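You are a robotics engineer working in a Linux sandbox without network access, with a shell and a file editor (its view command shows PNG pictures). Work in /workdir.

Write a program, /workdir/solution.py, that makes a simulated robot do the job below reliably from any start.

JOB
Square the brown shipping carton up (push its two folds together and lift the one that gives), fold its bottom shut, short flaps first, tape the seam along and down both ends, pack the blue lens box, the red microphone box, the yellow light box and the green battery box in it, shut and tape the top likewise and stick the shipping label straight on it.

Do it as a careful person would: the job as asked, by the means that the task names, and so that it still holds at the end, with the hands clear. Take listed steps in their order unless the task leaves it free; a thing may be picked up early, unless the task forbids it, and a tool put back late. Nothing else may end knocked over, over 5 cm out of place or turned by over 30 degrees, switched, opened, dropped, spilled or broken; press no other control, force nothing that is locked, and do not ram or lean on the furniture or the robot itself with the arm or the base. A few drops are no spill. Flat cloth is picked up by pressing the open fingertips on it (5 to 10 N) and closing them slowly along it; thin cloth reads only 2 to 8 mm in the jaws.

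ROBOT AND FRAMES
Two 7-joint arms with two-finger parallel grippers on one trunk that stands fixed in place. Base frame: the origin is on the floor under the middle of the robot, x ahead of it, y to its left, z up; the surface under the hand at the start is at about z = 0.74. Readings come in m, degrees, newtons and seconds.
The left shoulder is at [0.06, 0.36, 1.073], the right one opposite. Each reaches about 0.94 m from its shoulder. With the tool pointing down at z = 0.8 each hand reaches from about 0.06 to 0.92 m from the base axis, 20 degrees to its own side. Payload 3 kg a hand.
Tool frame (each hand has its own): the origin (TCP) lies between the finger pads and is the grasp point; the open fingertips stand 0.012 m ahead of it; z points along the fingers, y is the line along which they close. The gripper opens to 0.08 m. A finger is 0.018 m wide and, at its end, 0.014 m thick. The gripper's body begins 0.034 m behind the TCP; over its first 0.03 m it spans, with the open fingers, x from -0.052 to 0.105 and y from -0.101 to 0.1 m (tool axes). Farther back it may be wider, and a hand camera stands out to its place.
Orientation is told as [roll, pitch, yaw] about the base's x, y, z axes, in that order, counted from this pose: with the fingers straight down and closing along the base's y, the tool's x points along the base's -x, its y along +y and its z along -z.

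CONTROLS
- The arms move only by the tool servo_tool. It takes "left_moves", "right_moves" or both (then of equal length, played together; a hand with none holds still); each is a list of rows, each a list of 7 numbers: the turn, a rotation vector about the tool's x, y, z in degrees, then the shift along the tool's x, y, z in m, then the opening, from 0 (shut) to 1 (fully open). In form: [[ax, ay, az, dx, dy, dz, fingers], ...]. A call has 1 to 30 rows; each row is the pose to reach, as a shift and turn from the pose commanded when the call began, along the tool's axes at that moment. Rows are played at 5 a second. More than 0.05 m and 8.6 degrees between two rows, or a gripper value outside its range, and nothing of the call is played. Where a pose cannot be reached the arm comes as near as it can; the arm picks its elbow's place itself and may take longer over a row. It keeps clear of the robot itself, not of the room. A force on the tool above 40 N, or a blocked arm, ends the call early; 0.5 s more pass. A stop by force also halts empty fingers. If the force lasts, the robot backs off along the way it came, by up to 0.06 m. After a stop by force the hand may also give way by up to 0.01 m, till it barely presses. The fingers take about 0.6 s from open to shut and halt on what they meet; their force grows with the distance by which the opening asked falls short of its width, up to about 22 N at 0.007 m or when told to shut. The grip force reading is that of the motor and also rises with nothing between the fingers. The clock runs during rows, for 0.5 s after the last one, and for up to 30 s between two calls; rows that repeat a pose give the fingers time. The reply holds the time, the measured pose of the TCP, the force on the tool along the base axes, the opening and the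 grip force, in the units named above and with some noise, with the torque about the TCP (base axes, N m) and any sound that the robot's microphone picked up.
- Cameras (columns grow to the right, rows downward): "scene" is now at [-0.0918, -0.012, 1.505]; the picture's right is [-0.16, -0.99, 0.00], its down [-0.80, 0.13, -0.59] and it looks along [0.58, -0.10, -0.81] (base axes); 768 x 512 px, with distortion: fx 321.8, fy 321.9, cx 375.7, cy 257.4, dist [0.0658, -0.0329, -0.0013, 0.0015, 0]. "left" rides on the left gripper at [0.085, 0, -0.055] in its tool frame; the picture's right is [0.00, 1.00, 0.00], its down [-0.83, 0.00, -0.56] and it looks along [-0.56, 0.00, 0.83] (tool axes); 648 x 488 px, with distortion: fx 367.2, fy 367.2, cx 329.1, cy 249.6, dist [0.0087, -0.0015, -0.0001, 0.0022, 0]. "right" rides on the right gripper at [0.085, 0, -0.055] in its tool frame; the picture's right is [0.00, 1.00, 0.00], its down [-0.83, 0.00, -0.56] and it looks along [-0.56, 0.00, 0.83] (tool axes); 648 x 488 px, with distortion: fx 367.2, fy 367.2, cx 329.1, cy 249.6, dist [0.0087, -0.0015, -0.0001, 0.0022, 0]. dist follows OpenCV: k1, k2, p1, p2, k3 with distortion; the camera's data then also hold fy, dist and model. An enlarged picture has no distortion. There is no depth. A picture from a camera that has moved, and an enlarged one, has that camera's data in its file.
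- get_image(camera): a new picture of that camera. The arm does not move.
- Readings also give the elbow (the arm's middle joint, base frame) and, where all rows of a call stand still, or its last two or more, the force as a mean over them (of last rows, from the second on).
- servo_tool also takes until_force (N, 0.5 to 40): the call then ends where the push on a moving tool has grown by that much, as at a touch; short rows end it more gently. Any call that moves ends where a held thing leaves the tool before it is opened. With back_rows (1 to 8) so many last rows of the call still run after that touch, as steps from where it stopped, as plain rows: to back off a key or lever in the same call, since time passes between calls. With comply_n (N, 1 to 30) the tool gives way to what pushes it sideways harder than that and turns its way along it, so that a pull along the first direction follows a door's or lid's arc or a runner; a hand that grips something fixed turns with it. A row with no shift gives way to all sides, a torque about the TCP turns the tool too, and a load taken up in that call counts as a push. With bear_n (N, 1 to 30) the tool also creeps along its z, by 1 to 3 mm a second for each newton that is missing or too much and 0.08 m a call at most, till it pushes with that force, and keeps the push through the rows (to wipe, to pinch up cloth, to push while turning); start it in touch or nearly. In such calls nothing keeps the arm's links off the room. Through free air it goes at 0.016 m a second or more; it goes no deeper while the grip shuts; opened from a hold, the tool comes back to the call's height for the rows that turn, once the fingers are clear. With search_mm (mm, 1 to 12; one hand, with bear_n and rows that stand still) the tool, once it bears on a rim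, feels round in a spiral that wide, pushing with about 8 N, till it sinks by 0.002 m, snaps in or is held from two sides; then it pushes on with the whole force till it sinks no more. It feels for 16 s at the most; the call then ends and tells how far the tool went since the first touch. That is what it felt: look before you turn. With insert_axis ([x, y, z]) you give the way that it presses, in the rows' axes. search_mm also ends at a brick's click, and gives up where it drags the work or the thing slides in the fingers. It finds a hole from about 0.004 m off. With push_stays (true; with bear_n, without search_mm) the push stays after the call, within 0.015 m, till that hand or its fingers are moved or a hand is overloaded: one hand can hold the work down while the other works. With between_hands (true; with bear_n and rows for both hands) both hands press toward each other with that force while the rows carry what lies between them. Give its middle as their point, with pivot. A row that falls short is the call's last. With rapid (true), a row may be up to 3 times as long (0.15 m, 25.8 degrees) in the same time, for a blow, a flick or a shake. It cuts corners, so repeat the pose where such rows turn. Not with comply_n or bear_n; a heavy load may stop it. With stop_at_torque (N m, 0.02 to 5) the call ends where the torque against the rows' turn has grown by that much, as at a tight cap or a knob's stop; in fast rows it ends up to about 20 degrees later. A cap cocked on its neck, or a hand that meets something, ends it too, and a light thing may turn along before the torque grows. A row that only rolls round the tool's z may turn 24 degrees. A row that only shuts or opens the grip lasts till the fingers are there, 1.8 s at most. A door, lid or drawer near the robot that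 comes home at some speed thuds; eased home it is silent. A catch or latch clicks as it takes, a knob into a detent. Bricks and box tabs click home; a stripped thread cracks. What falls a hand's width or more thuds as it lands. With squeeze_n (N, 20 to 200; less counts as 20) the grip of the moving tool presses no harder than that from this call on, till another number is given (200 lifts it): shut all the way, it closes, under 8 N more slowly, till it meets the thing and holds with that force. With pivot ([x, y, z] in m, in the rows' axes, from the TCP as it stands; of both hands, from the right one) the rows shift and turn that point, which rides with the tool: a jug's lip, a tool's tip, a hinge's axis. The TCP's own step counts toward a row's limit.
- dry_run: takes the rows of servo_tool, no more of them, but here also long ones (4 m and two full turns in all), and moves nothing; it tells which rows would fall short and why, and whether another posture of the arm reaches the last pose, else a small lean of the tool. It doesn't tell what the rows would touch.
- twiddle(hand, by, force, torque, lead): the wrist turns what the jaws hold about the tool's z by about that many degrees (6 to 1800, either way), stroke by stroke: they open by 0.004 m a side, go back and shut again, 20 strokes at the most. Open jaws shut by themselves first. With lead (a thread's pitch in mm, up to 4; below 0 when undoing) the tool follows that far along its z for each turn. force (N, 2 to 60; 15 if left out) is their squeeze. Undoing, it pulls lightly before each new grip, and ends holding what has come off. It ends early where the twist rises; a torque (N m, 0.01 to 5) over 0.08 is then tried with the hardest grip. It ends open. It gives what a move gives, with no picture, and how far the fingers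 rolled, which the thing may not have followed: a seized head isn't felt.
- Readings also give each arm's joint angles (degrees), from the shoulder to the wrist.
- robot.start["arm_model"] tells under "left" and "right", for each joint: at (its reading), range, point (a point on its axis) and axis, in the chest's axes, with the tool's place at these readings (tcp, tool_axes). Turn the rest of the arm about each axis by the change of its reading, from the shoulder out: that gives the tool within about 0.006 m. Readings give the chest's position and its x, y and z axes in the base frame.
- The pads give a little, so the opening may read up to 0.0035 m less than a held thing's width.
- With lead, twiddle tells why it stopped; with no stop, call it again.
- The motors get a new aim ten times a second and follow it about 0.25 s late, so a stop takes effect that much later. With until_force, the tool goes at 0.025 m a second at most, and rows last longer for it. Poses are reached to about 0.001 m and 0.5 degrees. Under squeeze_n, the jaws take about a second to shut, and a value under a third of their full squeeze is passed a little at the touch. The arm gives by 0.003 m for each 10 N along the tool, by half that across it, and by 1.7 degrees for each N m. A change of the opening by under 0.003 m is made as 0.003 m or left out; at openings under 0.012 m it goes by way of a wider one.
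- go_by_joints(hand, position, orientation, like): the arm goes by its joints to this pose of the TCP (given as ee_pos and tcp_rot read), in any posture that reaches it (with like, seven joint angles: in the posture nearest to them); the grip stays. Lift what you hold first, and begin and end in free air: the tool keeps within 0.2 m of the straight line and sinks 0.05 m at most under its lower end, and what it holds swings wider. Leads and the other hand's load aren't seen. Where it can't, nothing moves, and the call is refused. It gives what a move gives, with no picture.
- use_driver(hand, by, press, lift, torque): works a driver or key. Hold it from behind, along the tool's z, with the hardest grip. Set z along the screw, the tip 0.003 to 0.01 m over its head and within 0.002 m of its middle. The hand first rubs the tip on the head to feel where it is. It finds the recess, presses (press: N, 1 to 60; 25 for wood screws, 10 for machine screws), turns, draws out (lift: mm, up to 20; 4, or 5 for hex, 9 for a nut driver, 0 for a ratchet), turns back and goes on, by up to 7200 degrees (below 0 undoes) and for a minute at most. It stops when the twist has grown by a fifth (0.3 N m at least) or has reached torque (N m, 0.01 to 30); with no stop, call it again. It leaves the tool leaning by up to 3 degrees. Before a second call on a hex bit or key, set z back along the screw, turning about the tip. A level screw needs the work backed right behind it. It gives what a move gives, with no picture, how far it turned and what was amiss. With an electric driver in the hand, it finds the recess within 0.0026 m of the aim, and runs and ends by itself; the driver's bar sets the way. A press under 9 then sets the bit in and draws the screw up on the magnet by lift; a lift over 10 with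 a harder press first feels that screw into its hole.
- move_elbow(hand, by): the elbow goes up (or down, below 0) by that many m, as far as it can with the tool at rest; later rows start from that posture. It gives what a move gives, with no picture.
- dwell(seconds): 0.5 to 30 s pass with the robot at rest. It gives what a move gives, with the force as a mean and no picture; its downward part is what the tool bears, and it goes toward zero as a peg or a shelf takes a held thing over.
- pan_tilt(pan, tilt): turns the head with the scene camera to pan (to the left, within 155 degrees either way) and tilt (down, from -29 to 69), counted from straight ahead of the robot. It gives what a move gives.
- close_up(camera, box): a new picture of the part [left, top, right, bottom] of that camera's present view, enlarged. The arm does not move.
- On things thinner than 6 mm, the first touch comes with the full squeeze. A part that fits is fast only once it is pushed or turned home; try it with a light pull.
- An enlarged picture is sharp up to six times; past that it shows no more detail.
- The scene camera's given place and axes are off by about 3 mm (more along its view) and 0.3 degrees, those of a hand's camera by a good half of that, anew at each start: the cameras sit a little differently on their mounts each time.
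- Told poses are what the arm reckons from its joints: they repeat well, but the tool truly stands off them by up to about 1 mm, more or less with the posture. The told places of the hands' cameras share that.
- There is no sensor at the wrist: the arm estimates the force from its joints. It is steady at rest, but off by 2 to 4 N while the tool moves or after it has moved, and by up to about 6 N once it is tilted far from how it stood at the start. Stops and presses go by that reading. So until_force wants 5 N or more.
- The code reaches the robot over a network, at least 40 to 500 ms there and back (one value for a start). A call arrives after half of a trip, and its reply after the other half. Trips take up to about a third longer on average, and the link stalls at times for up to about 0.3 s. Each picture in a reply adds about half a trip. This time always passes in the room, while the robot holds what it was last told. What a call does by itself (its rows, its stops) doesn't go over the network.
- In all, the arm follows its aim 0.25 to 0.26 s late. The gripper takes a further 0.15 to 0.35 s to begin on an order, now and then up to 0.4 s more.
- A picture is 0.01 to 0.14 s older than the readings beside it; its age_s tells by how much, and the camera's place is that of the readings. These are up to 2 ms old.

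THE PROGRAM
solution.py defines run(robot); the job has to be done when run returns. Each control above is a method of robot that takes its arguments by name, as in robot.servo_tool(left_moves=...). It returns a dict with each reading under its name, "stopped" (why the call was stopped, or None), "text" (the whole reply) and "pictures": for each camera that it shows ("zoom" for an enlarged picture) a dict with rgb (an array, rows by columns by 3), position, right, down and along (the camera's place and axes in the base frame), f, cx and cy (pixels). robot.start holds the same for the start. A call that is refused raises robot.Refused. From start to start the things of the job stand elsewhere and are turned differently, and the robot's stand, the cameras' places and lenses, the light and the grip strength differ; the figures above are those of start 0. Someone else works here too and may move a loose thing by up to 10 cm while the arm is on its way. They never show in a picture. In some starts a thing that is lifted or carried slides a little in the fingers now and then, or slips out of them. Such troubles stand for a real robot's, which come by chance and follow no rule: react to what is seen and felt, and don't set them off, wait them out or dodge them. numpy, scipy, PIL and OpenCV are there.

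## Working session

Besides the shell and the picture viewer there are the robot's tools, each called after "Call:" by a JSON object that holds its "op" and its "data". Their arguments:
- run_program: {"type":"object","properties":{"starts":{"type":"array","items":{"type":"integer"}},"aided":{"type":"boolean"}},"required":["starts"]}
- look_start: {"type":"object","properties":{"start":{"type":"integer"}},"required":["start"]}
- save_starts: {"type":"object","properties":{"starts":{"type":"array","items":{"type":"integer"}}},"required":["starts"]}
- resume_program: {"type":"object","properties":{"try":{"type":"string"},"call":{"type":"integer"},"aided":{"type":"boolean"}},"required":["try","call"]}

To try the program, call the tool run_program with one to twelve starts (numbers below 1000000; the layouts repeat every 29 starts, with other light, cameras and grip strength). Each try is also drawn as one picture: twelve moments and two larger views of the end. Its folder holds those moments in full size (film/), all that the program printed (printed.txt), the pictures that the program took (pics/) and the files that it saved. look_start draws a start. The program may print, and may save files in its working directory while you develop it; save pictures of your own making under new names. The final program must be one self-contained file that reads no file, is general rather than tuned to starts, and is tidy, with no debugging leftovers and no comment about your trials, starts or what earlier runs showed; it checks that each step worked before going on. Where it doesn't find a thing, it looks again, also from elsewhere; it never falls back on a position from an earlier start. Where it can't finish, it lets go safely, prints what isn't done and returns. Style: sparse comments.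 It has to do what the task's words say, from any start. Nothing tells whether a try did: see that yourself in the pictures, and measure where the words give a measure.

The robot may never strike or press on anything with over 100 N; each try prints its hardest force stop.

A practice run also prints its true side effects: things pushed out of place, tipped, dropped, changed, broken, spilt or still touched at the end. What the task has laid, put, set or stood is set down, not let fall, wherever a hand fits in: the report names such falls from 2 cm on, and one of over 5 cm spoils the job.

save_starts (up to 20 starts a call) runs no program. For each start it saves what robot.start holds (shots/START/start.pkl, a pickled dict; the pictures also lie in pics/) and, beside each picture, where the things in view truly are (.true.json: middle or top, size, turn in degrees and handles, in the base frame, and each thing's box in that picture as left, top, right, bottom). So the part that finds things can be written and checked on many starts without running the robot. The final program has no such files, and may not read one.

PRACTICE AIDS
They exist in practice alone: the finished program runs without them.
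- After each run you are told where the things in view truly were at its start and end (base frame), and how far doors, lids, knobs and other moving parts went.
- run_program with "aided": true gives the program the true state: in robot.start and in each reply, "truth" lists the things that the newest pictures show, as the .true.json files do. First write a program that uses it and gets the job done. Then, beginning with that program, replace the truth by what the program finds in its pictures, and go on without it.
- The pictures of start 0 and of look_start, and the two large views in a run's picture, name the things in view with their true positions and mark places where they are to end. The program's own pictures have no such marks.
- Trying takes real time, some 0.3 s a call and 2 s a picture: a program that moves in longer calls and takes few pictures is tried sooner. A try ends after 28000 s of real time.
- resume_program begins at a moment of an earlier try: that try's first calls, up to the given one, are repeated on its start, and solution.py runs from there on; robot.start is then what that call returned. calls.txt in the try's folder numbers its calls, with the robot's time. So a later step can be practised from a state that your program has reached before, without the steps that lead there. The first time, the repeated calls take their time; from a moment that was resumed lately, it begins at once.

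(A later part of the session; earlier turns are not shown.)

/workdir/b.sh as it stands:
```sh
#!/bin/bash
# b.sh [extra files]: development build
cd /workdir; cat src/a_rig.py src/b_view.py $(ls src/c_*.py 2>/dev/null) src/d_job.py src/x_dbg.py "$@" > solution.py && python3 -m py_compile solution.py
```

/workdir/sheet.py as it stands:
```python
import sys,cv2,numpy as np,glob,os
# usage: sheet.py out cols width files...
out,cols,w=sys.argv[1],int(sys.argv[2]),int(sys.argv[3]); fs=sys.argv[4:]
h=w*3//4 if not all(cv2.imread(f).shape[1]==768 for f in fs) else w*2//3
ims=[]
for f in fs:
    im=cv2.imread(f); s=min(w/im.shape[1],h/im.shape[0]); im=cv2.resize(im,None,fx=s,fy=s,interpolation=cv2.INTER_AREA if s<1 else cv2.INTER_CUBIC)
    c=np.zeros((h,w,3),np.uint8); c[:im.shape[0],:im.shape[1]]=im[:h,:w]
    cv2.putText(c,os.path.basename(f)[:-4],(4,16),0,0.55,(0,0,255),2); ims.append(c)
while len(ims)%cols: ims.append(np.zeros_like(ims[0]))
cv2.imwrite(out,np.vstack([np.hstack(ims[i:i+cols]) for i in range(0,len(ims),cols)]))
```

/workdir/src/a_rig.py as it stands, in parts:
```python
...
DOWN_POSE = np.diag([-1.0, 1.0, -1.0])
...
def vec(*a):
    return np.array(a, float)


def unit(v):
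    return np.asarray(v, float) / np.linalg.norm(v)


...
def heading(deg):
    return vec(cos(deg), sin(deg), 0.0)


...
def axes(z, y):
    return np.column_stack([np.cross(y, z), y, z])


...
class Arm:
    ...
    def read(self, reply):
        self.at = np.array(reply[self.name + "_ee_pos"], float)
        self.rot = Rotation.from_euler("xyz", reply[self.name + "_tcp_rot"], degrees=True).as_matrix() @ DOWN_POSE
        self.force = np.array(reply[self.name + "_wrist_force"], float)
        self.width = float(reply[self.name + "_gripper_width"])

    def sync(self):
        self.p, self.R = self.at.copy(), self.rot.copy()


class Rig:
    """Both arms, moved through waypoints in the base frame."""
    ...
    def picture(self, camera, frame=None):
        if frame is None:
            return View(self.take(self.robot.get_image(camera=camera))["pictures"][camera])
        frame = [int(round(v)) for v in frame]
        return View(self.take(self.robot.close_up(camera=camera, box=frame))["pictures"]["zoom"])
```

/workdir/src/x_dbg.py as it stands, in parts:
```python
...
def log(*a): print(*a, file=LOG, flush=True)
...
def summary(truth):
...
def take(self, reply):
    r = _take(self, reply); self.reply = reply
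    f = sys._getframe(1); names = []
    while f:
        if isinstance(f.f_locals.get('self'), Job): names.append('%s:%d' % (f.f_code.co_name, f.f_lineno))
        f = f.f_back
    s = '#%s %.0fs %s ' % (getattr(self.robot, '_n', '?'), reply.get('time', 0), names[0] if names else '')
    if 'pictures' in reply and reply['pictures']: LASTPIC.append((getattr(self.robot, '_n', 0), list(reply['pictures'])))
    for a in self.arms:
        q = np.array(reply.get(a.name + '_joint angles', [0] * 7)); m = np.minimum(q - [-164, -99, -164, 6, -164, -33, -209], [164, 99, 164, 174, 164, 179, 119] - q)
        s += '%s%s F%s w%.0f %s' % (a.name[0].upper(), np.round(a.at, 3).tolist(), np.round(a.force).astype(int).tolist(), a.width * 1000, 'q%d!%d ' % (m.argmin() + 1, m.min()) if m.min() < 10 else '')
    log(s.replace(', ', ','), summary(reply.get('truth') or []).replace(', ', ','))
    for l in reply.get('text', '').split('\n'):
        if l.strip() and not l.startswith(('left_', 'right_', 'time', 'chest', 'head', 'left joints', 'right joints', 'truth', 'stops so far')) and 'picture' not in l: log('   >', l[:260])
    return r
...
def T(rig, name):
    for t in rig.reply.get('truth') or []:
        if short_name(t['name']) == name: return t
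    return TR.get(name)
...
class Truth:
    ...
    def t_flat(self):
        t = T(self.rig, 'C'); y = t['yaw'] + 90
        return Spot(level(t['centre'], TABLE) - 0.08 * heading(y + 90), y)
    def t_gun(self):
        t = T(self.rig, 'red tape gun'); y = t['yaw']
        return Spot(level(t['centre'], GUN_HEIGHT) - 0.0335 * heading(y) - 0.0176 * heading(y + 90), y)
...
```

View /workdir/runs/039_start30/film.png

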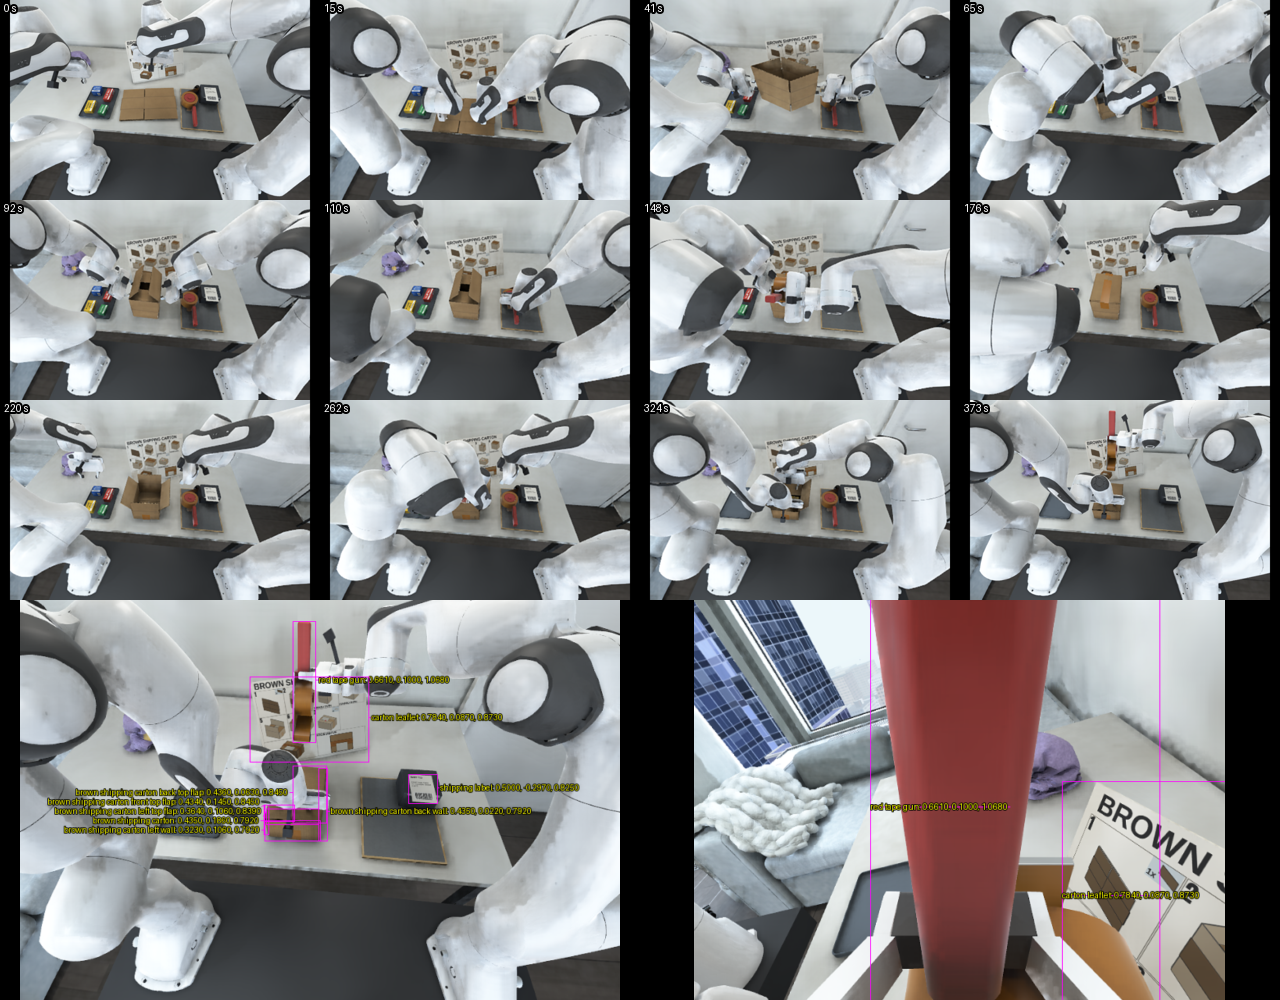

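```bash
cd /workdir && cat > lg.sh <<'E'
#!/bin/bash
# lg.sh run from to
awk -v a=${2:-0} -v b=${3:-9999} '/^#/{n=substr($1,2)+0} n>=a&&n<=b' runs/$1/log.txt | grep -v ' 0s \|> taken\|times; it has\|^carton\|^flat' | sed 's/ w80//g; s/ [bflr]bf=90//g; s/ lw=8[89]//' | cut -c1-${4:-200}
E
chmod +x lg.sh; ./lg.sh 039_start30 136; ./lg.sh 039_start34 60 90; ./lg.sh 039_start34 110 120 330; cat runs/039_start35/log.txt | cut -c1-200
```

```text
#136 271s take_item:571 L[0.375,0.489,0.894] F[0,0,0] w71 R[0.438,-0.077,1.033] F[-1,0,0]  btf=-41 ftf=-42
#138 272s take_item:573 L[0.375,0.488,0.815] F[-1,0,0] w71 R[0.437,-0.077,1.033] F[-1,-1,2]  btf=-41 ftf=-42
#139 274s take_item:574 L[0.376,0.489,0.774] F[2,0,0] w71 R[0.438,-0.077,1.033] F[-2,-1,0]  btf=-41 ftf=-42
#140 276s take_item:575 L[0.376,0.489,0.774] F[1,1,0] w52 R[0.438,-0.077,1.033] F[-2,-1,0]  btf=-41 ftf=-42
#141 278s take_item:576 L[0.375,0.489,0.974] F[0,-1,-1] w52 R[0.438,-0.077,1.033] F[0,0,2]  btf=-41 ftf=-42 light[0.375,0.489,0.959] y3 t0
#142 281s put_in:587 L[0.437,0.082,0.984] F[1,1,0] w52 R[0.438,-0.077,1.033] F[0,-1,1]  btf=-41 ftf=-42 light[0.438,0.083,0.968] y-90 t0
#143 283s put_in:588 L[0.437,0.082,0.853] F[0,0,-1] w52 R[0.438,-0.077,1.033] F[0,0,2]  btf=-41 light[0.437,0.083,0.838] y-90 t0
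#144 286s put_in:589 L[0.437,0.082,0.812] F[0,0,-1] w52 R[0.438,-0.077,1.033] F[0,0,2]  btf=-41 light[0.437,0.083,0.797] y-90 t0
#145 288s put_in:590 L[0.437,0.082,0.812] F[0,0,0] w64 R[0.438,-0.077,1.033] F[0,0,2]  btf=-41 light[0.438,0.082,0.791] y-90 t0
#146 291s put_in:591 L[0.437,0.082,0.983] F[0,1,0] w64 R[0.438,-0.077,1.033] F[1,0,1]  btf=-41 ftf=-42
#147 295s take_item:571 L[0.358,0.399,0.893] F[1,0,0] q4!5 R[0.438,-0.077,1.033] F[-2,1,0]  btf=-41 ftf=-42
#149 296s take_item:573 L[0.358,0.4,0.812] F[0,1,1] q4!8 R[0.437,-0.076,1.034] F[-2,1,0]  btf=-41 ftf=-42
#150 297s take_item:574 L[0.359,0.399,0.772] F[1,1,0] R[0.438,-0.077,1.033] F[0,0,2]  btf=-41 ftf=-42
#151 299s take_item:575 L[0.359,0.399,0.772] F[1,1,0] w66 R[0.438,-0.077,1.033] F[0,-1,2]  btf=-41 ftf=-42
#152 301s take_item:576 L[0.358,0.399,0.972] F[1,0,-1] w66 q4!7 R[0.438,-0.077,1.033] F[0,1,0]  battery[0.358,0.4,0.958] y-5 t0 btf=-41 ftf=-42
#153 304s put_in:587 L[0.435,0.151,0.983] F[0,0,0] w66 R[0.438,-0.077,1.033] F[-1,-1,3]  battery[0.435,0.151,0.969] y0 t0 btf=-41 ftf=-42
#154 306s put_in:588 L[0.435,0.151,0.853] F[0,1,0] w66 R[0.438,-0.077,1.033] F[-1,0,2]  battery[0.435,0.152,0.839] y0 t0 ftf=-42
#155 308s put_in:589 L[0.435,0.151,0.81] F[1,1,1] w66 R[0.438,-0.077,1.033] F[-1,0,2]  battery[0.435,0.151,0.797] y0 t0 ftf=-42
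#156 310s put_in:590 L[0.435,0.151,0.81] F[1,1,2] w78 R[0.438,-0.077,1.033] F[-1,0,2]  battery[0.435,0.152,0.79] y0 t0 ftf=-42
#157 313s put_in:591 L[0.435,0.151,0.984] F[1,0,0] w78 R[0.438,-0.077,1.033] F[-2,0,2]  btf=-41 ftf=-42
#158 315s look:297 L[0.436,0.3,1.033] F[1,0,0] w78 R[0.435,-0.08,1.033] F[1,0,0]  btf=-41 ftf=-42
#162 319s fold_top:439 L[0.302,0.111,0.981] F[2,-1,-1] w78 R[0.57,0.107,0.981] F[-2,0,2]  btf=-41 ftf=-42 leaflet[0.784,0.087,0.873] y-70 t0
#163 320s fold_top:440 L[0.302,0.112,0.901] F[1,1,0] w78 q4!9 R[0.57,0.107,0.902] F[0,-1,0]  btf=-41 ftf=-42
#164 324s fold_top:442 L[0.361,0.11,0.843] F[6,0,2] q7!2 R[0.509,0.108,0.843] F[-6,0,5]  C[0.437,0.191,0.792] y-3 t90 battery[0.437,0.152,0.79] y-3 t0 ftf=-42 lens[0.365,0.126,0.769] y176 t0 light[0.4
#165 326s fold_top:443 L[0.342,0.111,0.982] F[1,0,0] R[0.529,0.107,0.982] F[-1,0,1]  btf=-41 ftf=-42 ltf=56 rtf=56
#166 329s fold_top:445 L[0.436,0.15,0.948] F[-1,2,1] R[0.432,-0.081,1.003] F[1,1,3]  btf=-41 ftf=-42 ltf=56 rtf=56
#167 332s fold_top:446 L[0.437,0.152,0.853] F[0,5,12] R[0.432,-0.081,1.003] F[0,0,1]  C[0.437,0.186,0.792] y-3 t90 battery[0.437,0.147,0.79] y-3 t0 ftf=-48 lens[0.364,0.122,0.769] y176 t0 light[0.436,
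#168 334s fold_top:447 L[0.437,0.152,0.853] F[0,4,11] R[0.434,-0.035,0.872] F[0,-2,1]  btf=-41 ftf=-48 ltf=91 rtf=91
#169 337s fold_top:447 L[0.437,0.152,0.853] F[-1,6,11] R[0.436,0.063,0.892] F[0,-8,2]  btf=54 ftf=-48 ltf=91 rtf=91
#170 339s fold_top:448 L[0.436,0.17,0.939] F[0,0,-2] R[0.436,0.064,0.893] F[-1,-5,5]  btf=53 ftf=-42 ltf=86 rtf=89
#171 342s fold_top:449 L[0.438,0.252,0.873] F[-1,0,-1] R[0.436,0.064,0.892] F[1,-3,6]  btf=53 ftf=-42 ltf=86 rtf=89
#172 345s fold_top:449 L[0.437,0.155,0.891] F[2,6,1] R[0.436,0.063,0.892] F[-1,-5,4]  C[0.435,0.186,0.792] y-1 t90 battery[0.437,0.147,0.79] y-1 t0 btf=54 ftf=47 lens[0.364,0.118,0.769] y177 t0 light[
#173 346s fold_top:450 L[0.436,0.14,0.862] F[0,4,3] R[0.436,0.078,0.862] F[2,-4,6]  btf=87 ftf=87 ltf=90 rtf=90
#174 348s leave_flaps:412 L[0.437,0.175,0.916] F[1,0,0] R[0.434,0.043,0.916] F[0,1,0]  btf=43 ftf=43 ltf=88 rtf=88
#175 350s look:297 L[0.439,0.299,1.034] F[1,0,0] R[0.432,-0.082,1.033] F[-1,-1,1]  btf=43 ftf=43 ltf=88 rtf=88
#179 354s take_gun:502 L[0.439,0.299,1.034] F[-2,0,0] R[0.406,-0.191,0.929] F[0,2,2] w48  btf=43 ftf=43 ltf=88 rtf=88
#182 356s take_gun:504 L[0.439,0.299,1.034] F[1,0,-1] R[0.406,-0.192,0.829] F[-1,1,2] w48  btf=43 ftf=43 ltf=88 rtf=88
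#183 357s take_gun:505 L[0.439,0.299,1.034] F[1,0,-1] R[0.407,-0.192,0.779] F[1,0,2] w48  btf=43 ftf=43 ltf=88 rtf=88
#184 359s take_gun:506 L[0.439,0.299,1.034] F[1,0,-1] R[0.407,-0.192,0.779] F[1,-1,2] w22  btf=43 ftf=43 ltf=88 rtf=88
#185 360s take_gun:507 L[0.439,0.299,1.034] F[0,0,1] R[0.406,-0.192,0.809] F[-1,0,-2] w22  btf=43 ftf=43 gun[0.439,-0.175,0.808] y0 t0 ltf=88 rtf=88
#186 363s take_gun:508 L[0.439,0.299,1.033] F[0,0,0] R[0.406,-0.191,1.079] F[-1,0,-4] w22  btf=43 ftf=43 gun[0.439,-0.174,1.079] y0 t0 ltf=88 rtf=88
#187 369s tape:529 L[0.373,0.256,1.012] F[1,1,-1] w68 q4!3 R[0.654,0.1,1.104] F[1,-1,-3] w22  btf=43 ftf=43 gun[0.661,0.1,1.068] y177 t91 ltf=88 rtf=88
#188 371s tape:530 L[0.371,0.105,0.923] F[1,0,0] w68 R[0.654,0.101,1.105] F[-1,0,-3] w22  btf=43 ftf=43 gun[0.66,0.101,1.069] y179 t90 ltf=88 rtf=88
#189 373s tape:531 L[0.371,0.104,0.861] F[0,2,8] w68 R[0.654,0.1,1.105] F[1,-1,-2] w22  btf=87 ftf=88 ltf=90 rtf=90
   > stopped in row 9 (left hand): the force on the tool passed its limit at 40 N (the readings are from after the stop); the commanded pose is now the measured one
#61 96s take_gun:502 L[0.57,0.153,1.112] F[-2,3,-1] R[0.657,-0.34,0.928] F[1,1,0] w48  bbf=43 board[0.69,-0.385,0.745] y-90 t0 fbf=43 feeder[0.776,-0.447,0.787] y-90 t0 lbf=93 rbf=92
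#64 97s take_gun:504 L[0.57,0.153,1.112] F[-1,4,1] R[0.657,-0.34,0.83] F[1,1,0] w48  bbf=43 fbf=43 lbf=93 rbf=92
#65 98s take_gun:505 L[0.57,0.153,1.112] F[-2,3,-1] R[0.657,-0.34,0.779] F[1,0,-1] w48  bbf=43 fbf=43 lbf=93 rbf=92
#66 100s take_gun:506 L[0.57,0.153,1.112] F[-2,4,0] R[0.657,-0.34,0.779] F[0,1,-1] w22  bbf=43 fbf=43 lbf=93 rbf=92
#67 102s take_gun:507 L[0.57,0.153,1.112] F[-1,4,-1] R[0.657,-0.34,0.809] F[1,0,-4] w22  bbf=43 fbf=43 gun[0.69,-0.322,0.809] y0 t0 lbf=93 rbf=92
#68 104s take_gun:508 L[0.57,0.152,1.112] F[-1,2,-2] R[0.657,-0.34,1.078] F[2,1,-5] w22  bbf=43 fbf=43 gun[0.69,-0.323,1.078] y0 t0 lbf=93 rbf=92
#69 111s tape:529 L[0.506,0.113,1.092] F[-1,2,-1] w68 R[0.788,-0.038,1.184] F[3,2,-5] w22  bbf=43 fbf=43 gun[0.795,-0.038,1.147] y180 t90 lbf=93 rbf=92
#70 112s tape:530 L[0.506,-0.038,1.001] F[-1,2,-2] w68 R[0.788,-0.038,1.184] F[4,1,-4] w22  bbf=43 fbf=43 lbf=93 rbf=92
#71 115s tape:531 L[0.506,-0.039,0.938] F[0,2,12] w67 R[0.788,-0.038,1.184] F[3,0,-4] w22  lbf=93 rbf=92
#72 118s tape:533 L[0.506,-0.039,0.938] F[0,2,12] w67 R[0.788,-0.037,1.037] F[3,0,-5] w22  gun[0.795,-0.037,1.0] y-180 t90 lbf=93 rbf=92
#73 120s tape:534 L[0.506,-0.039,0.938] F[-1,2,12] w67 R[0.773,-0.037,1.038] F[9,1,-3] w22  gun[0.781,-0.037,1.001] y180 t90 lbf=93 rbf=92
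   > heard: rip
#74 124s tape:535 L[0.506,-0.039,0.938] F[0,3,12] w67 R[0.738,-0.038,1.104] F[4,1,-4] w22  gun[0.75,-0.037,1.068] y-180 t90 lbf=93 rbf=92
   > heard: rip, rip
#75 127s tape:536 L[0.506,-0.039,0.938] F[1,3,11] w67 R[0.641,-0.037,1.11] F[4,2,4] w22  gun[0.658,-0.037,1.077] y-172 t90 lbf=93 rbf=92
   > heard: rip, rip
#76 132s tape:537 L[0.569,0.052,0.973] F[-3,4,-1] R[0.641,-0.037,1.11] F[3,0,3] w22  gun[0.658,-0.037,1.076] y-178 t90 lbf=93 rbf=92
#77 134s tape:539 L[0.57,0.033,0.938] F[-5,6,10] R[0.641,-0.037,1.11] F[4,0,3] w22  gun[0.658,-0.037,1.076] y-155 t90 lbf=93 rbf=92
#78 140s tape:540 L[0.57,0.032,0.938] F[-4,4,10] R[0.371,-0.038,1.085] F[3,1,4] w22  gun[0.406,-0.038,1.073] y0 t90 lbf=93 rbf=92
   > heard: rip, rip, rip, rip
#79 145s tape:541 L[0.571,0.032,0.938] F[-3,4,10] R[0.323,-0.037,1.0] F[0,1,-4] w22 q4!7  C[0.574,0.042,0.871] y-180 t90 gun[0.36,-0.037,0.994] y0 t90 lbf=93 rbf=92
#80 147s tape:543 L[0.571,0.032,0.938] F[0,2,9] R[0.361,-0.037,1.028] F[-1,1,-6] w22  gun[0.395,-0.037,1.012] y-1 t90 lbf=93 rbf=92
   > heard: snap
#81 150s tape:546 L[0.571,0.032,0.938] F[-2,3,10] R[0.389,-0.038,1.158] F[3,1,-5] w22  gun[0.418,-0.038,1.135] y0 t90 lbf=93 rbf=92
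#82 152s tape:547 L[0.569,0.154,1.112] F[0,2,0] R[0.389,-0.037,1.158] F[3,1,-5] w22  lbf=93 rbf=92
#83 158s return_gun:512 L[0.57,0.153,1.112] F[-1,4,0] R[0.657,-0.339,0.809] F[1,1,-3] w22  gun[0.69,-0.322,0.809] y0 t0 lbf=93 rbf=92
#84 160s return_gun:513 L[0.57,0.153,1.112] F[-1,2,-1] R[0.656,-0.339,0.779] F[1,1,-4] w22  gun[0.69,-0.322,0.779] y0 t0 lbf=93 rbf=92
#85 162s return_gun:514 L[0.57,0.153,1.112] F[-1,2,-2] R[0.657,-0.339,0.779] F[2,0,0] w48  lbf=93 rbf=92
#86 164s return_gun:515 L[0.57,0.153,1.112] F[-2,3,0] R[0.657,-0.34,1.029] F[2,0,0] w48  lbf=93 rbf=92
#87 167s look:297 L[0.57,0.153,1.112] F[-2,4,0] R[0.57,-0.227,1.112] F[1,1,1]  lbf=93 rbf=92
#110 206s look:297 L[0.572,0.154,1.033] F[-1,2,0] R[0.572,-0.227,1.033] F[1,2,1]  btf=-41 ftf=-41
#114 210s take_item:571 L[0.756,0.334,1.008] F[-3,1,0] R[0.572,-0.226,1.033] F[1,2,0]  btf=-41 ftf=-41
   > left hand out of reach, approached as far as the arm can: row 13 (row 13: the arm is stretched; short by 0.004 m and 1.0 degrees)
#1 0s __init__:288 L[0.559,0.326,1.021] F[0,0,0] w80 R[0.529,-0.12,1.019] F[0,0,0] w80  battery[0.393,0.204,0.758] y-8 t0 gun[0.446,-0.371,0.779] y-3 t0 label[0.5,-0.498,0.825] y-93 t0 lens[0.547,0.28
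#2 4s survey:302 L[0.45,0.4,1.15] F[1,0,1] w80 R[0.45,-0.4,1.15] F[0,1,2] w80  board[0.443,-0.433,0.745] y-93 t0 feeder[0.526,-0.499,0.787] y-93 t0
#3 0s survey:303 L[0.45,0.4,1.15] F[1,0,1] w80 q4!-6 R[0.45,-0.4,1.15] F[0,1,2] w80 q4!-6  
   > taken
```

```bash
cd /workdir && ls runs/039_start30/film runs/039_start35/pics; python3 sheet.py v/a.png 2 640 runs/039_start35/pics/00[1-9]_scene.png runs/039_start30/pics/00[1-9]_scene.png runs/039_start34/pics/00[1-9]_scene.png runs/039_start30/film/*262*
```

```text
runs/039_start30/film:
00_0s.png
01_15s.png
02_41s.png
03_65s.png
04_92s.png
05_110s.png
06_148s.png
07_176s.png
08_220s.png
09_262s.png
10_324s.png
11_373s.png

runs/039_start35/pics:
000_left.json
000_left.png
000_right.json
000_right.png
000_scene.json
000_scene.png
002_scene.json
002_scene.png
```

View /workdir/v/a.png

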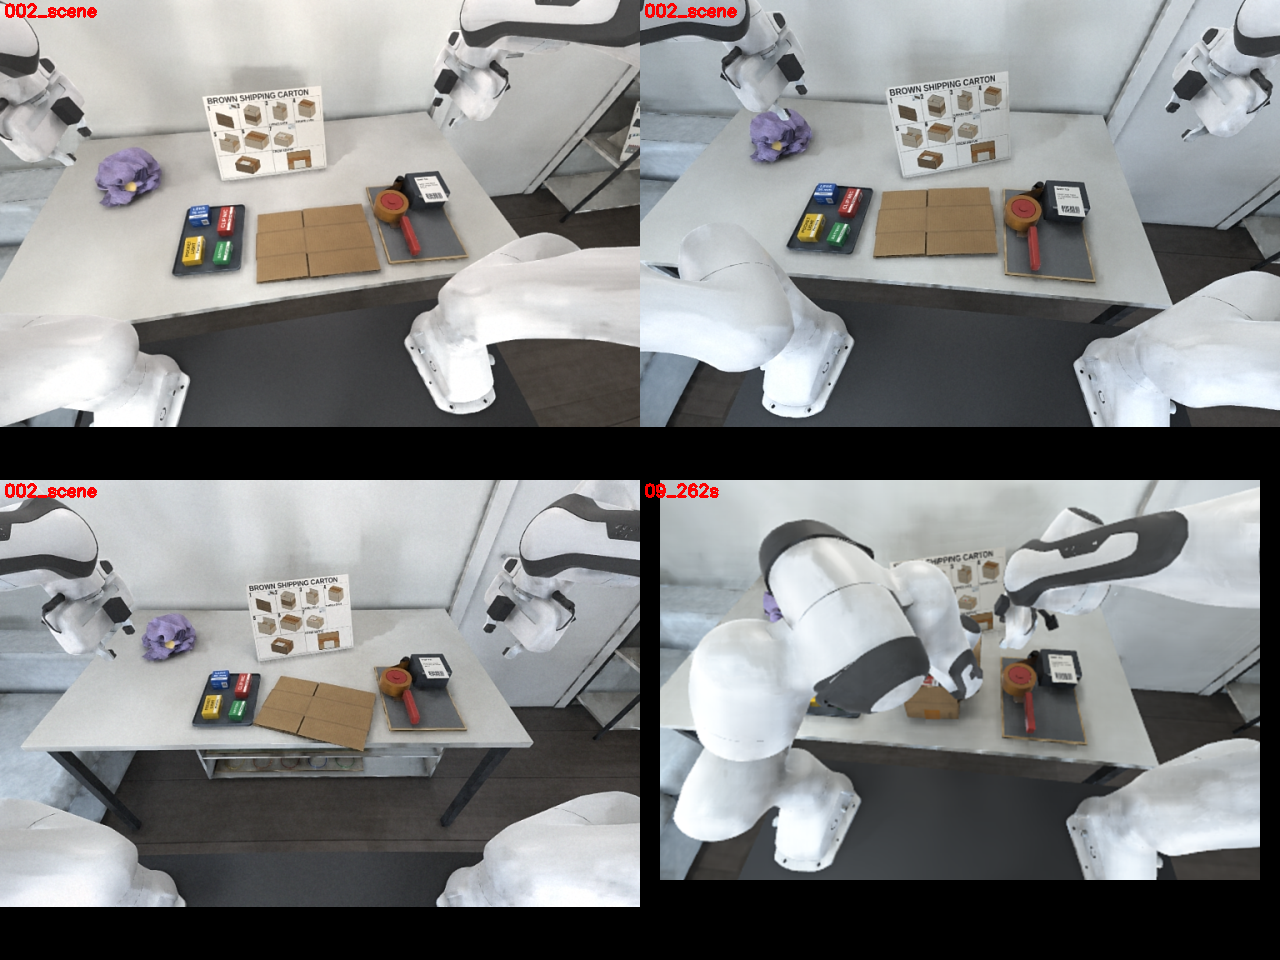

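```bash
cd /workdir && python3 - <<'E'
s=open('src/x_dbg.py').read()
s=s.replace("""    log(s.replace(', ', ','), summary(reply.get('truth') or []).replace(', ', ','))
""","""    if not reply.get('pictures') or 'time' in reply:
        log(s.replace(', ', ','), summary(reply.get('truth') or []).replace(', ', ','))
        log('   q', *[np.round(reply[a.name + '_joint angles']).astype(int).tolist() + np.round(reply[a.name + '_elbow'], 2).tolist() for a in self.arms])
    else: summary(reply.get('truth') or [])
""")
s=s.replace("and 'picture' not in l:","and not reply.get('pictures'):")
s=s.replace("""        t = T(self.rig, 'C'); y = t['yaw'] + 90
""","""        t = T(self.rig, 'C')
        if not t: t = T(self.rig, 'C inside'); t = dict(t, centre=vec(*t['top']) + 0.045 * heading(t['yaw'] + 90))
        y = t['yaw'] + 90
""")
s+='''
CAM_AT, CAM_ALONG = vec(0.085, 0, -0.055), unit(vec(-0.562, 0, 0.827))
def view_pose(target, along, dist, y):
    along = unit(along); y = unit(np.asarray(y, float) - np.dot(y, along) * along)
    R = axes(along, y) @ axes(CAM_ALONG, vec(0, 1, 0)).T
    return np.asarray(target) - along * dist - R @ CAM_AT, R
def swing(rig, arm, p, R, like=None):
    rpy = Rotation.from_matrix(R @ DOWN_POSE).as_euler("xyz", degrees=True)
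    rig.take(rig.robot.go_by_joints(hand=arm.name, position=[float(v) for v in p], orientation=[float(v) for v in rpy], **({} if like is None else {"like": [float(v) for v in like]}))); arm.sync()
'''
open('src/x_dbg.py','w').write(s)
s=open('lg.sh').read().replace("grep -v ' 0s ","grep -v \"${Q:-^   q}\" | grep -v ' 0s "); open('lg.sh','w').write(s)
E
cat > dev/e19.py <<'E'
def run(robot):
    rig = Rig(robot); L, R = rig.arms
    p, Rm = view_pose(vec(0.4, 0.13, 0.97), (-0.45, 0.85, -0.15), 0.42, vec(-0.85, -0.45, 0))
    swing(rig, R, p, Rm); rig.picture('right')
    rig.picture('scene', [150, 60, 510, 300])
E
./b.sh dev/e19.py; cut -c1-200 runs/035_start25/printed.txt | head -30; sed -n 131,134p runs/039_start30/calls.txt
```

```text
box [0.5755 0.019  0.792 ] 180.0
0.0219
[-7.4 58.2 41.9 61.8 64.1 61.  87.7]
#10 held L[0.513, 0.017, 0.859] e7.0 F[1, 0, 16] w66.9 R[0.803, 0.019, 1.102] e0.6 F[0, 2, -9] w21.9  C[0.574, 0.101, 0.792] y0 t90 btf=90 bw=91 fbf=90 ftf=90 ltf=90 rbf=90 rtf=90 
#11 by wall L[0.513, 0.017, 0.859] e7.0 F[2, 0, 15] w66.9 R[0.803, 0.019, 0.942] e0.2 F[0, 4, -8] w21.9  C[0.574, 0.101, 0.792] y0 t90 btf=90 bw=91 fbf=90 ftf=90 ltf=90 rbf=90 rtf=90 
#12 press L[0.513, 0.017, 0.859] e7.0 F[1, 0, 16] w66.9 R[0.785, 0.017, 0.942] e2.7 F[5, 4, -9] w21.9  C[0.574, 0.101, 0.792] y0 t90 btf=90 bw=91 fbf=90 ftf=90 ltf=90 rbf=90 rtf=90 
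   > heard: rip
#13 corner L[0.513, 0.017, 0.859] e6.8 F[1, 0, 15] w67.2 R[0.748, 0.018, 1.023] e1.4 F[2, 2, -8] w21.9  C[0.574, 0.101, 0.792] y0 t90 btf=90 bw=91 fbf=90 ftf=90 ltf=90 rbf=90 rtf=90 
   > heard: snap, rip, rip
#14 top L[0.513, 0.017, 0.859] e6.8 F[2, 0, 15] w67.2 R[0.653, 0.018, 1.03] e1.4 F[0, 3, -2] w21.9  C[0.574, 0.101, 0.792] y0 t90 btf=90 bw=91 fbf=90 ftf=90 ltf=90 rbf=90 rtf=90 
   > heard: rip, rip
#15  L[0.576, 0.108, 0.899] e0.6 F[-2, 0, 0] w79.8 R[0.654, 0.018, 1.03] e1.3 F[1, 2, -1] w21.9  C[0.574, 0.101, 0.792] y0 t90 btf=90 bw=91 fbf=90 ftf=90 ltf=90 rbf=90 rtf=90 
#16 held L[0.576, 0.091, 0.86] e6.4 F[-6, 7, 16] w79.4 R[0.653, 0.019, 1.03] e1.3 F[1, 2, -1] w21.9  C[0.574, 0.101, 0.792] y0 t90 btf=90 bw=91 fbf=90 ftf=90 ltf=90 rbf=90 rtf=90 
#17 top L[0.576, 0.09, 0.86] e6.4 F[-5, 6, 16] w79.4 R[0.404, 0.019, 1.02] e0.8 F[2, 2, 0] w22.1  C[0.574, 0.1, 0.792] y0 t90 btf=90 bw=91 fbf=90 ftf=90 ltf=90 rbf=90 rtf=90 
   > heard: rip, rip, rip, rip
#18 down L[0.577, 0.09, 0.86] e6.4 F[-3, 5, 16] w79.6 R[0.345, 0.02, 0.918] e1.4 F[-2, 1, -8] w21.9  C[0.574, 0.1, 0.792] y0 t90 btf=90 bw=91 fbf=90 ftf=90 ltf=90 rbf=90 rtf=90 
   > heard: rip, snap, rip
#19 cut L[0.578, 0.09, 0.859] e6.4 F[0, 3, 12] w79.6 R[0.364, 0.02, 0.933] e3.5 F[-10, 1, -6] w21.9  C[0.576, 0.1, 0.792] y0 t90 btf=90 bw=91 fbf=90 ftf=90 ltf=90 rbf=90 rtf=90 
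#20 away L[0.578, 0.09, 0.859] e6.4 F[0, 2, 12] w79.6 R[0.356, 0.019, 1.074] e1.0 F[1, 3, -9] w21.9  C[0.576, 0.1, 0.792] y0 t90 btf=90 bw=91 fbf=90 ftf=90 ltf=90 rbf=90 rtf=90 
   > heard: snap
#23 gun down L[0.575, 0.288, 1.004] e0.2 F[0, 1, 0] w79.8 R[0.607, -0.297, 0.78] e0.8 F[0, 1, -2] w21.9  C[0.575, 0.1, 0.792] y0 t90 btf=90 bw=91 ftf=90 ltf=90 rbf=90 rtf=90 
[0.7482 0.0972 0.9347]
131 258.9 s servo_tool
132 261.7 s servo_tool
133 263.7 s servo_tool
134 267.1 s servo_tool
```

Call:
{"op": "resume_program", "data": {"try": "039_start30", "call": 132, "aided": true}}

```text
start 30: the program ran to its end; ended at 264 s after 3 calls; force stops 0; side effects: sold mic is still touched; gear carton left top is still touched; picture: runs/040_start30/film.png
truly, at the start (base frame, m): brown shipping carton middle [0.439, 0.19, 0.742], turned -83.0 degrees; blue lens box middle [0.508, 0.487, 0.766], turned -86.0 degrees; brown shipping carton inside top [0.394, 0.185, 0.823], turned -83.0 degrees; red microphone box middle [0.482, 0.399, 0.76], turned -2.0 degrees; yellow light box middle [0.375, 0.489, 0.759], turned 3.0 degrees; green battery box middle [0.358, 0.399, 0.758], turned -5.0 degrees; shipping label middle [0.5, -0.297, 0.825], turned -90.0 degrees; brown shipping carton back wall middle [0.458, 0.031, 0.751], turned to 178.0 degrees (shut 90.0, open 0.0); brown shipping carton back top flap middle [0.549, 0.042, 0.751], turned to 0.0 degrees (shut 90.0, open 0.0); brown shipping carton back bottom flap middle [0.367, 0.02, 0.751], turned to 0.0 degrees (shut 90.0, open 0.0); brown shipping carton front top flap middle [0.529, 0.201, 0.742], turned to 0.0 degrees (shut 90.0, open 0.0); brown shipping carton left wall middle [0.435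, 0.22, 0.748], turned to 2.0 degrees (shut 90.0, open 0.0); brown shipping carton left top flap middle [0.522, 0.231, 0.748], turned to 0.0 degrees (shut 90.0, open 0.0); shallow goods tray middle [0.43, 0.445, 0.747], turned -90.0 degrees; brown shipping carton front bottom flap middle [0.348, 0.179, 0.742], turned to 0.0 degrees (shut 90.0, open 0.0); brown shipping carton left bottom flap middle [0.348, 0.209, 0.748], turned to 0.0 degrees (shut 90.0, open 0.0)
truly, at the end (base frame, m): brown shipping carton middle [0.432, 0.192, 0.792], turned 0.0 degrees; blue lens box middle [0.364, 0.123, 0.769], turned 180.0 degrees; brown shipping carton inside top [0.432, 0.11, 0.748], turned 0.0 degrees; red microphone box middle [0.44, 0.116, 0.767], turned -90.0 degrees; yellow light box middle [0.375, 0.489, 0.759], turned 3.0 degrees; green battery box middle [0.358, 0.399, 0.758], turned -5.0 degrees; shipping label middle [0.5, -0.297, 0.825], turned -90.0 degrees; brown shipping carton front bottom flap middle [0.432, 0.151, 0.742], turned to 90.3 degrees (shut 90.0, open 0.0); brown shipping carton back bottom flap middle [0.438, 0.069, 0.742], turned to 90.0 degrees (shut 90.0, open 0.0); brown shipping carton right bottom flap middle [0.506, 0.108, 0.746], turned to 90.0 degrees (shut 90.0, open 0.0); brown shipping carton left bottom flap middle [0.364, 0.112, 0.746], turned to 90.0 degrees (shut 90.0, open 0.0); brown shipping carton back wall middle [0.438, 0.028, 0.792], turned to 92.4 degrees (shut 90.0, open 0.0); brown shipping carton right wall middle [0.547, 0.11, 0.792], turned to 87.6 degrees (shut 90.0, open 0.0); brown shipping carton left wall middle [0.323, 0.11, 0.792], turned to 87.6 degrees (shut 90.0, open 0.0); brown shipping carton front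 top flap middle [0.432, 0.219, 0.873], turned to -41.7 degrees (shut 90.0, open 0.0); brown shipping carton right top flap middle [0.547, 0.11, 0.88], turned to 0.0 degrees (shut 90.0, open 0.0)
truly, parts that move: brown shipping carton back wall turns from 90 (shut) to 0 (open) degrees: 178 at the start, 45 to 178 on the way, 92.4 at the end; brown shipping carton back top flap turns from 90 (shut) to 0 (open) degrees: 0 at the start, -82.7 to 2 on the way, -40.9 at the end; brown shipping carton back bottom flap turns from 90 (shut) to 0 (open) degrees: 0 at the start, 0 to 90.3 on the way, 90 at the end; brown shipping carton front top flap turns from 90 (shut) to 0 (open) degrees: 0 at the start, -84.4 to 1.2 on the way, -41.7 at the end; brown shipping carton left wall turns from 90 (shut) to 0 (open) degrees: 2 at the start, 2 to 135 on the way, 87.6 at the end; brown shipping carton left top flap turns from 90 (shut) to 0 (open) degrees: 0 at the start, -0.2 to 0.4 on the way, -0.2 at the end; brown shipping carton front bottom flap turns from 90 (shut) to 0 (open) degrees: 0 at the start, 0 to 90.4 on the way, 90.3 at the end; brown shipping carton left bottom flap turns from 90 (shut) to 0 (open) degrees: 0 at the start, 0 to 172 on the way, 90 at the end
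```

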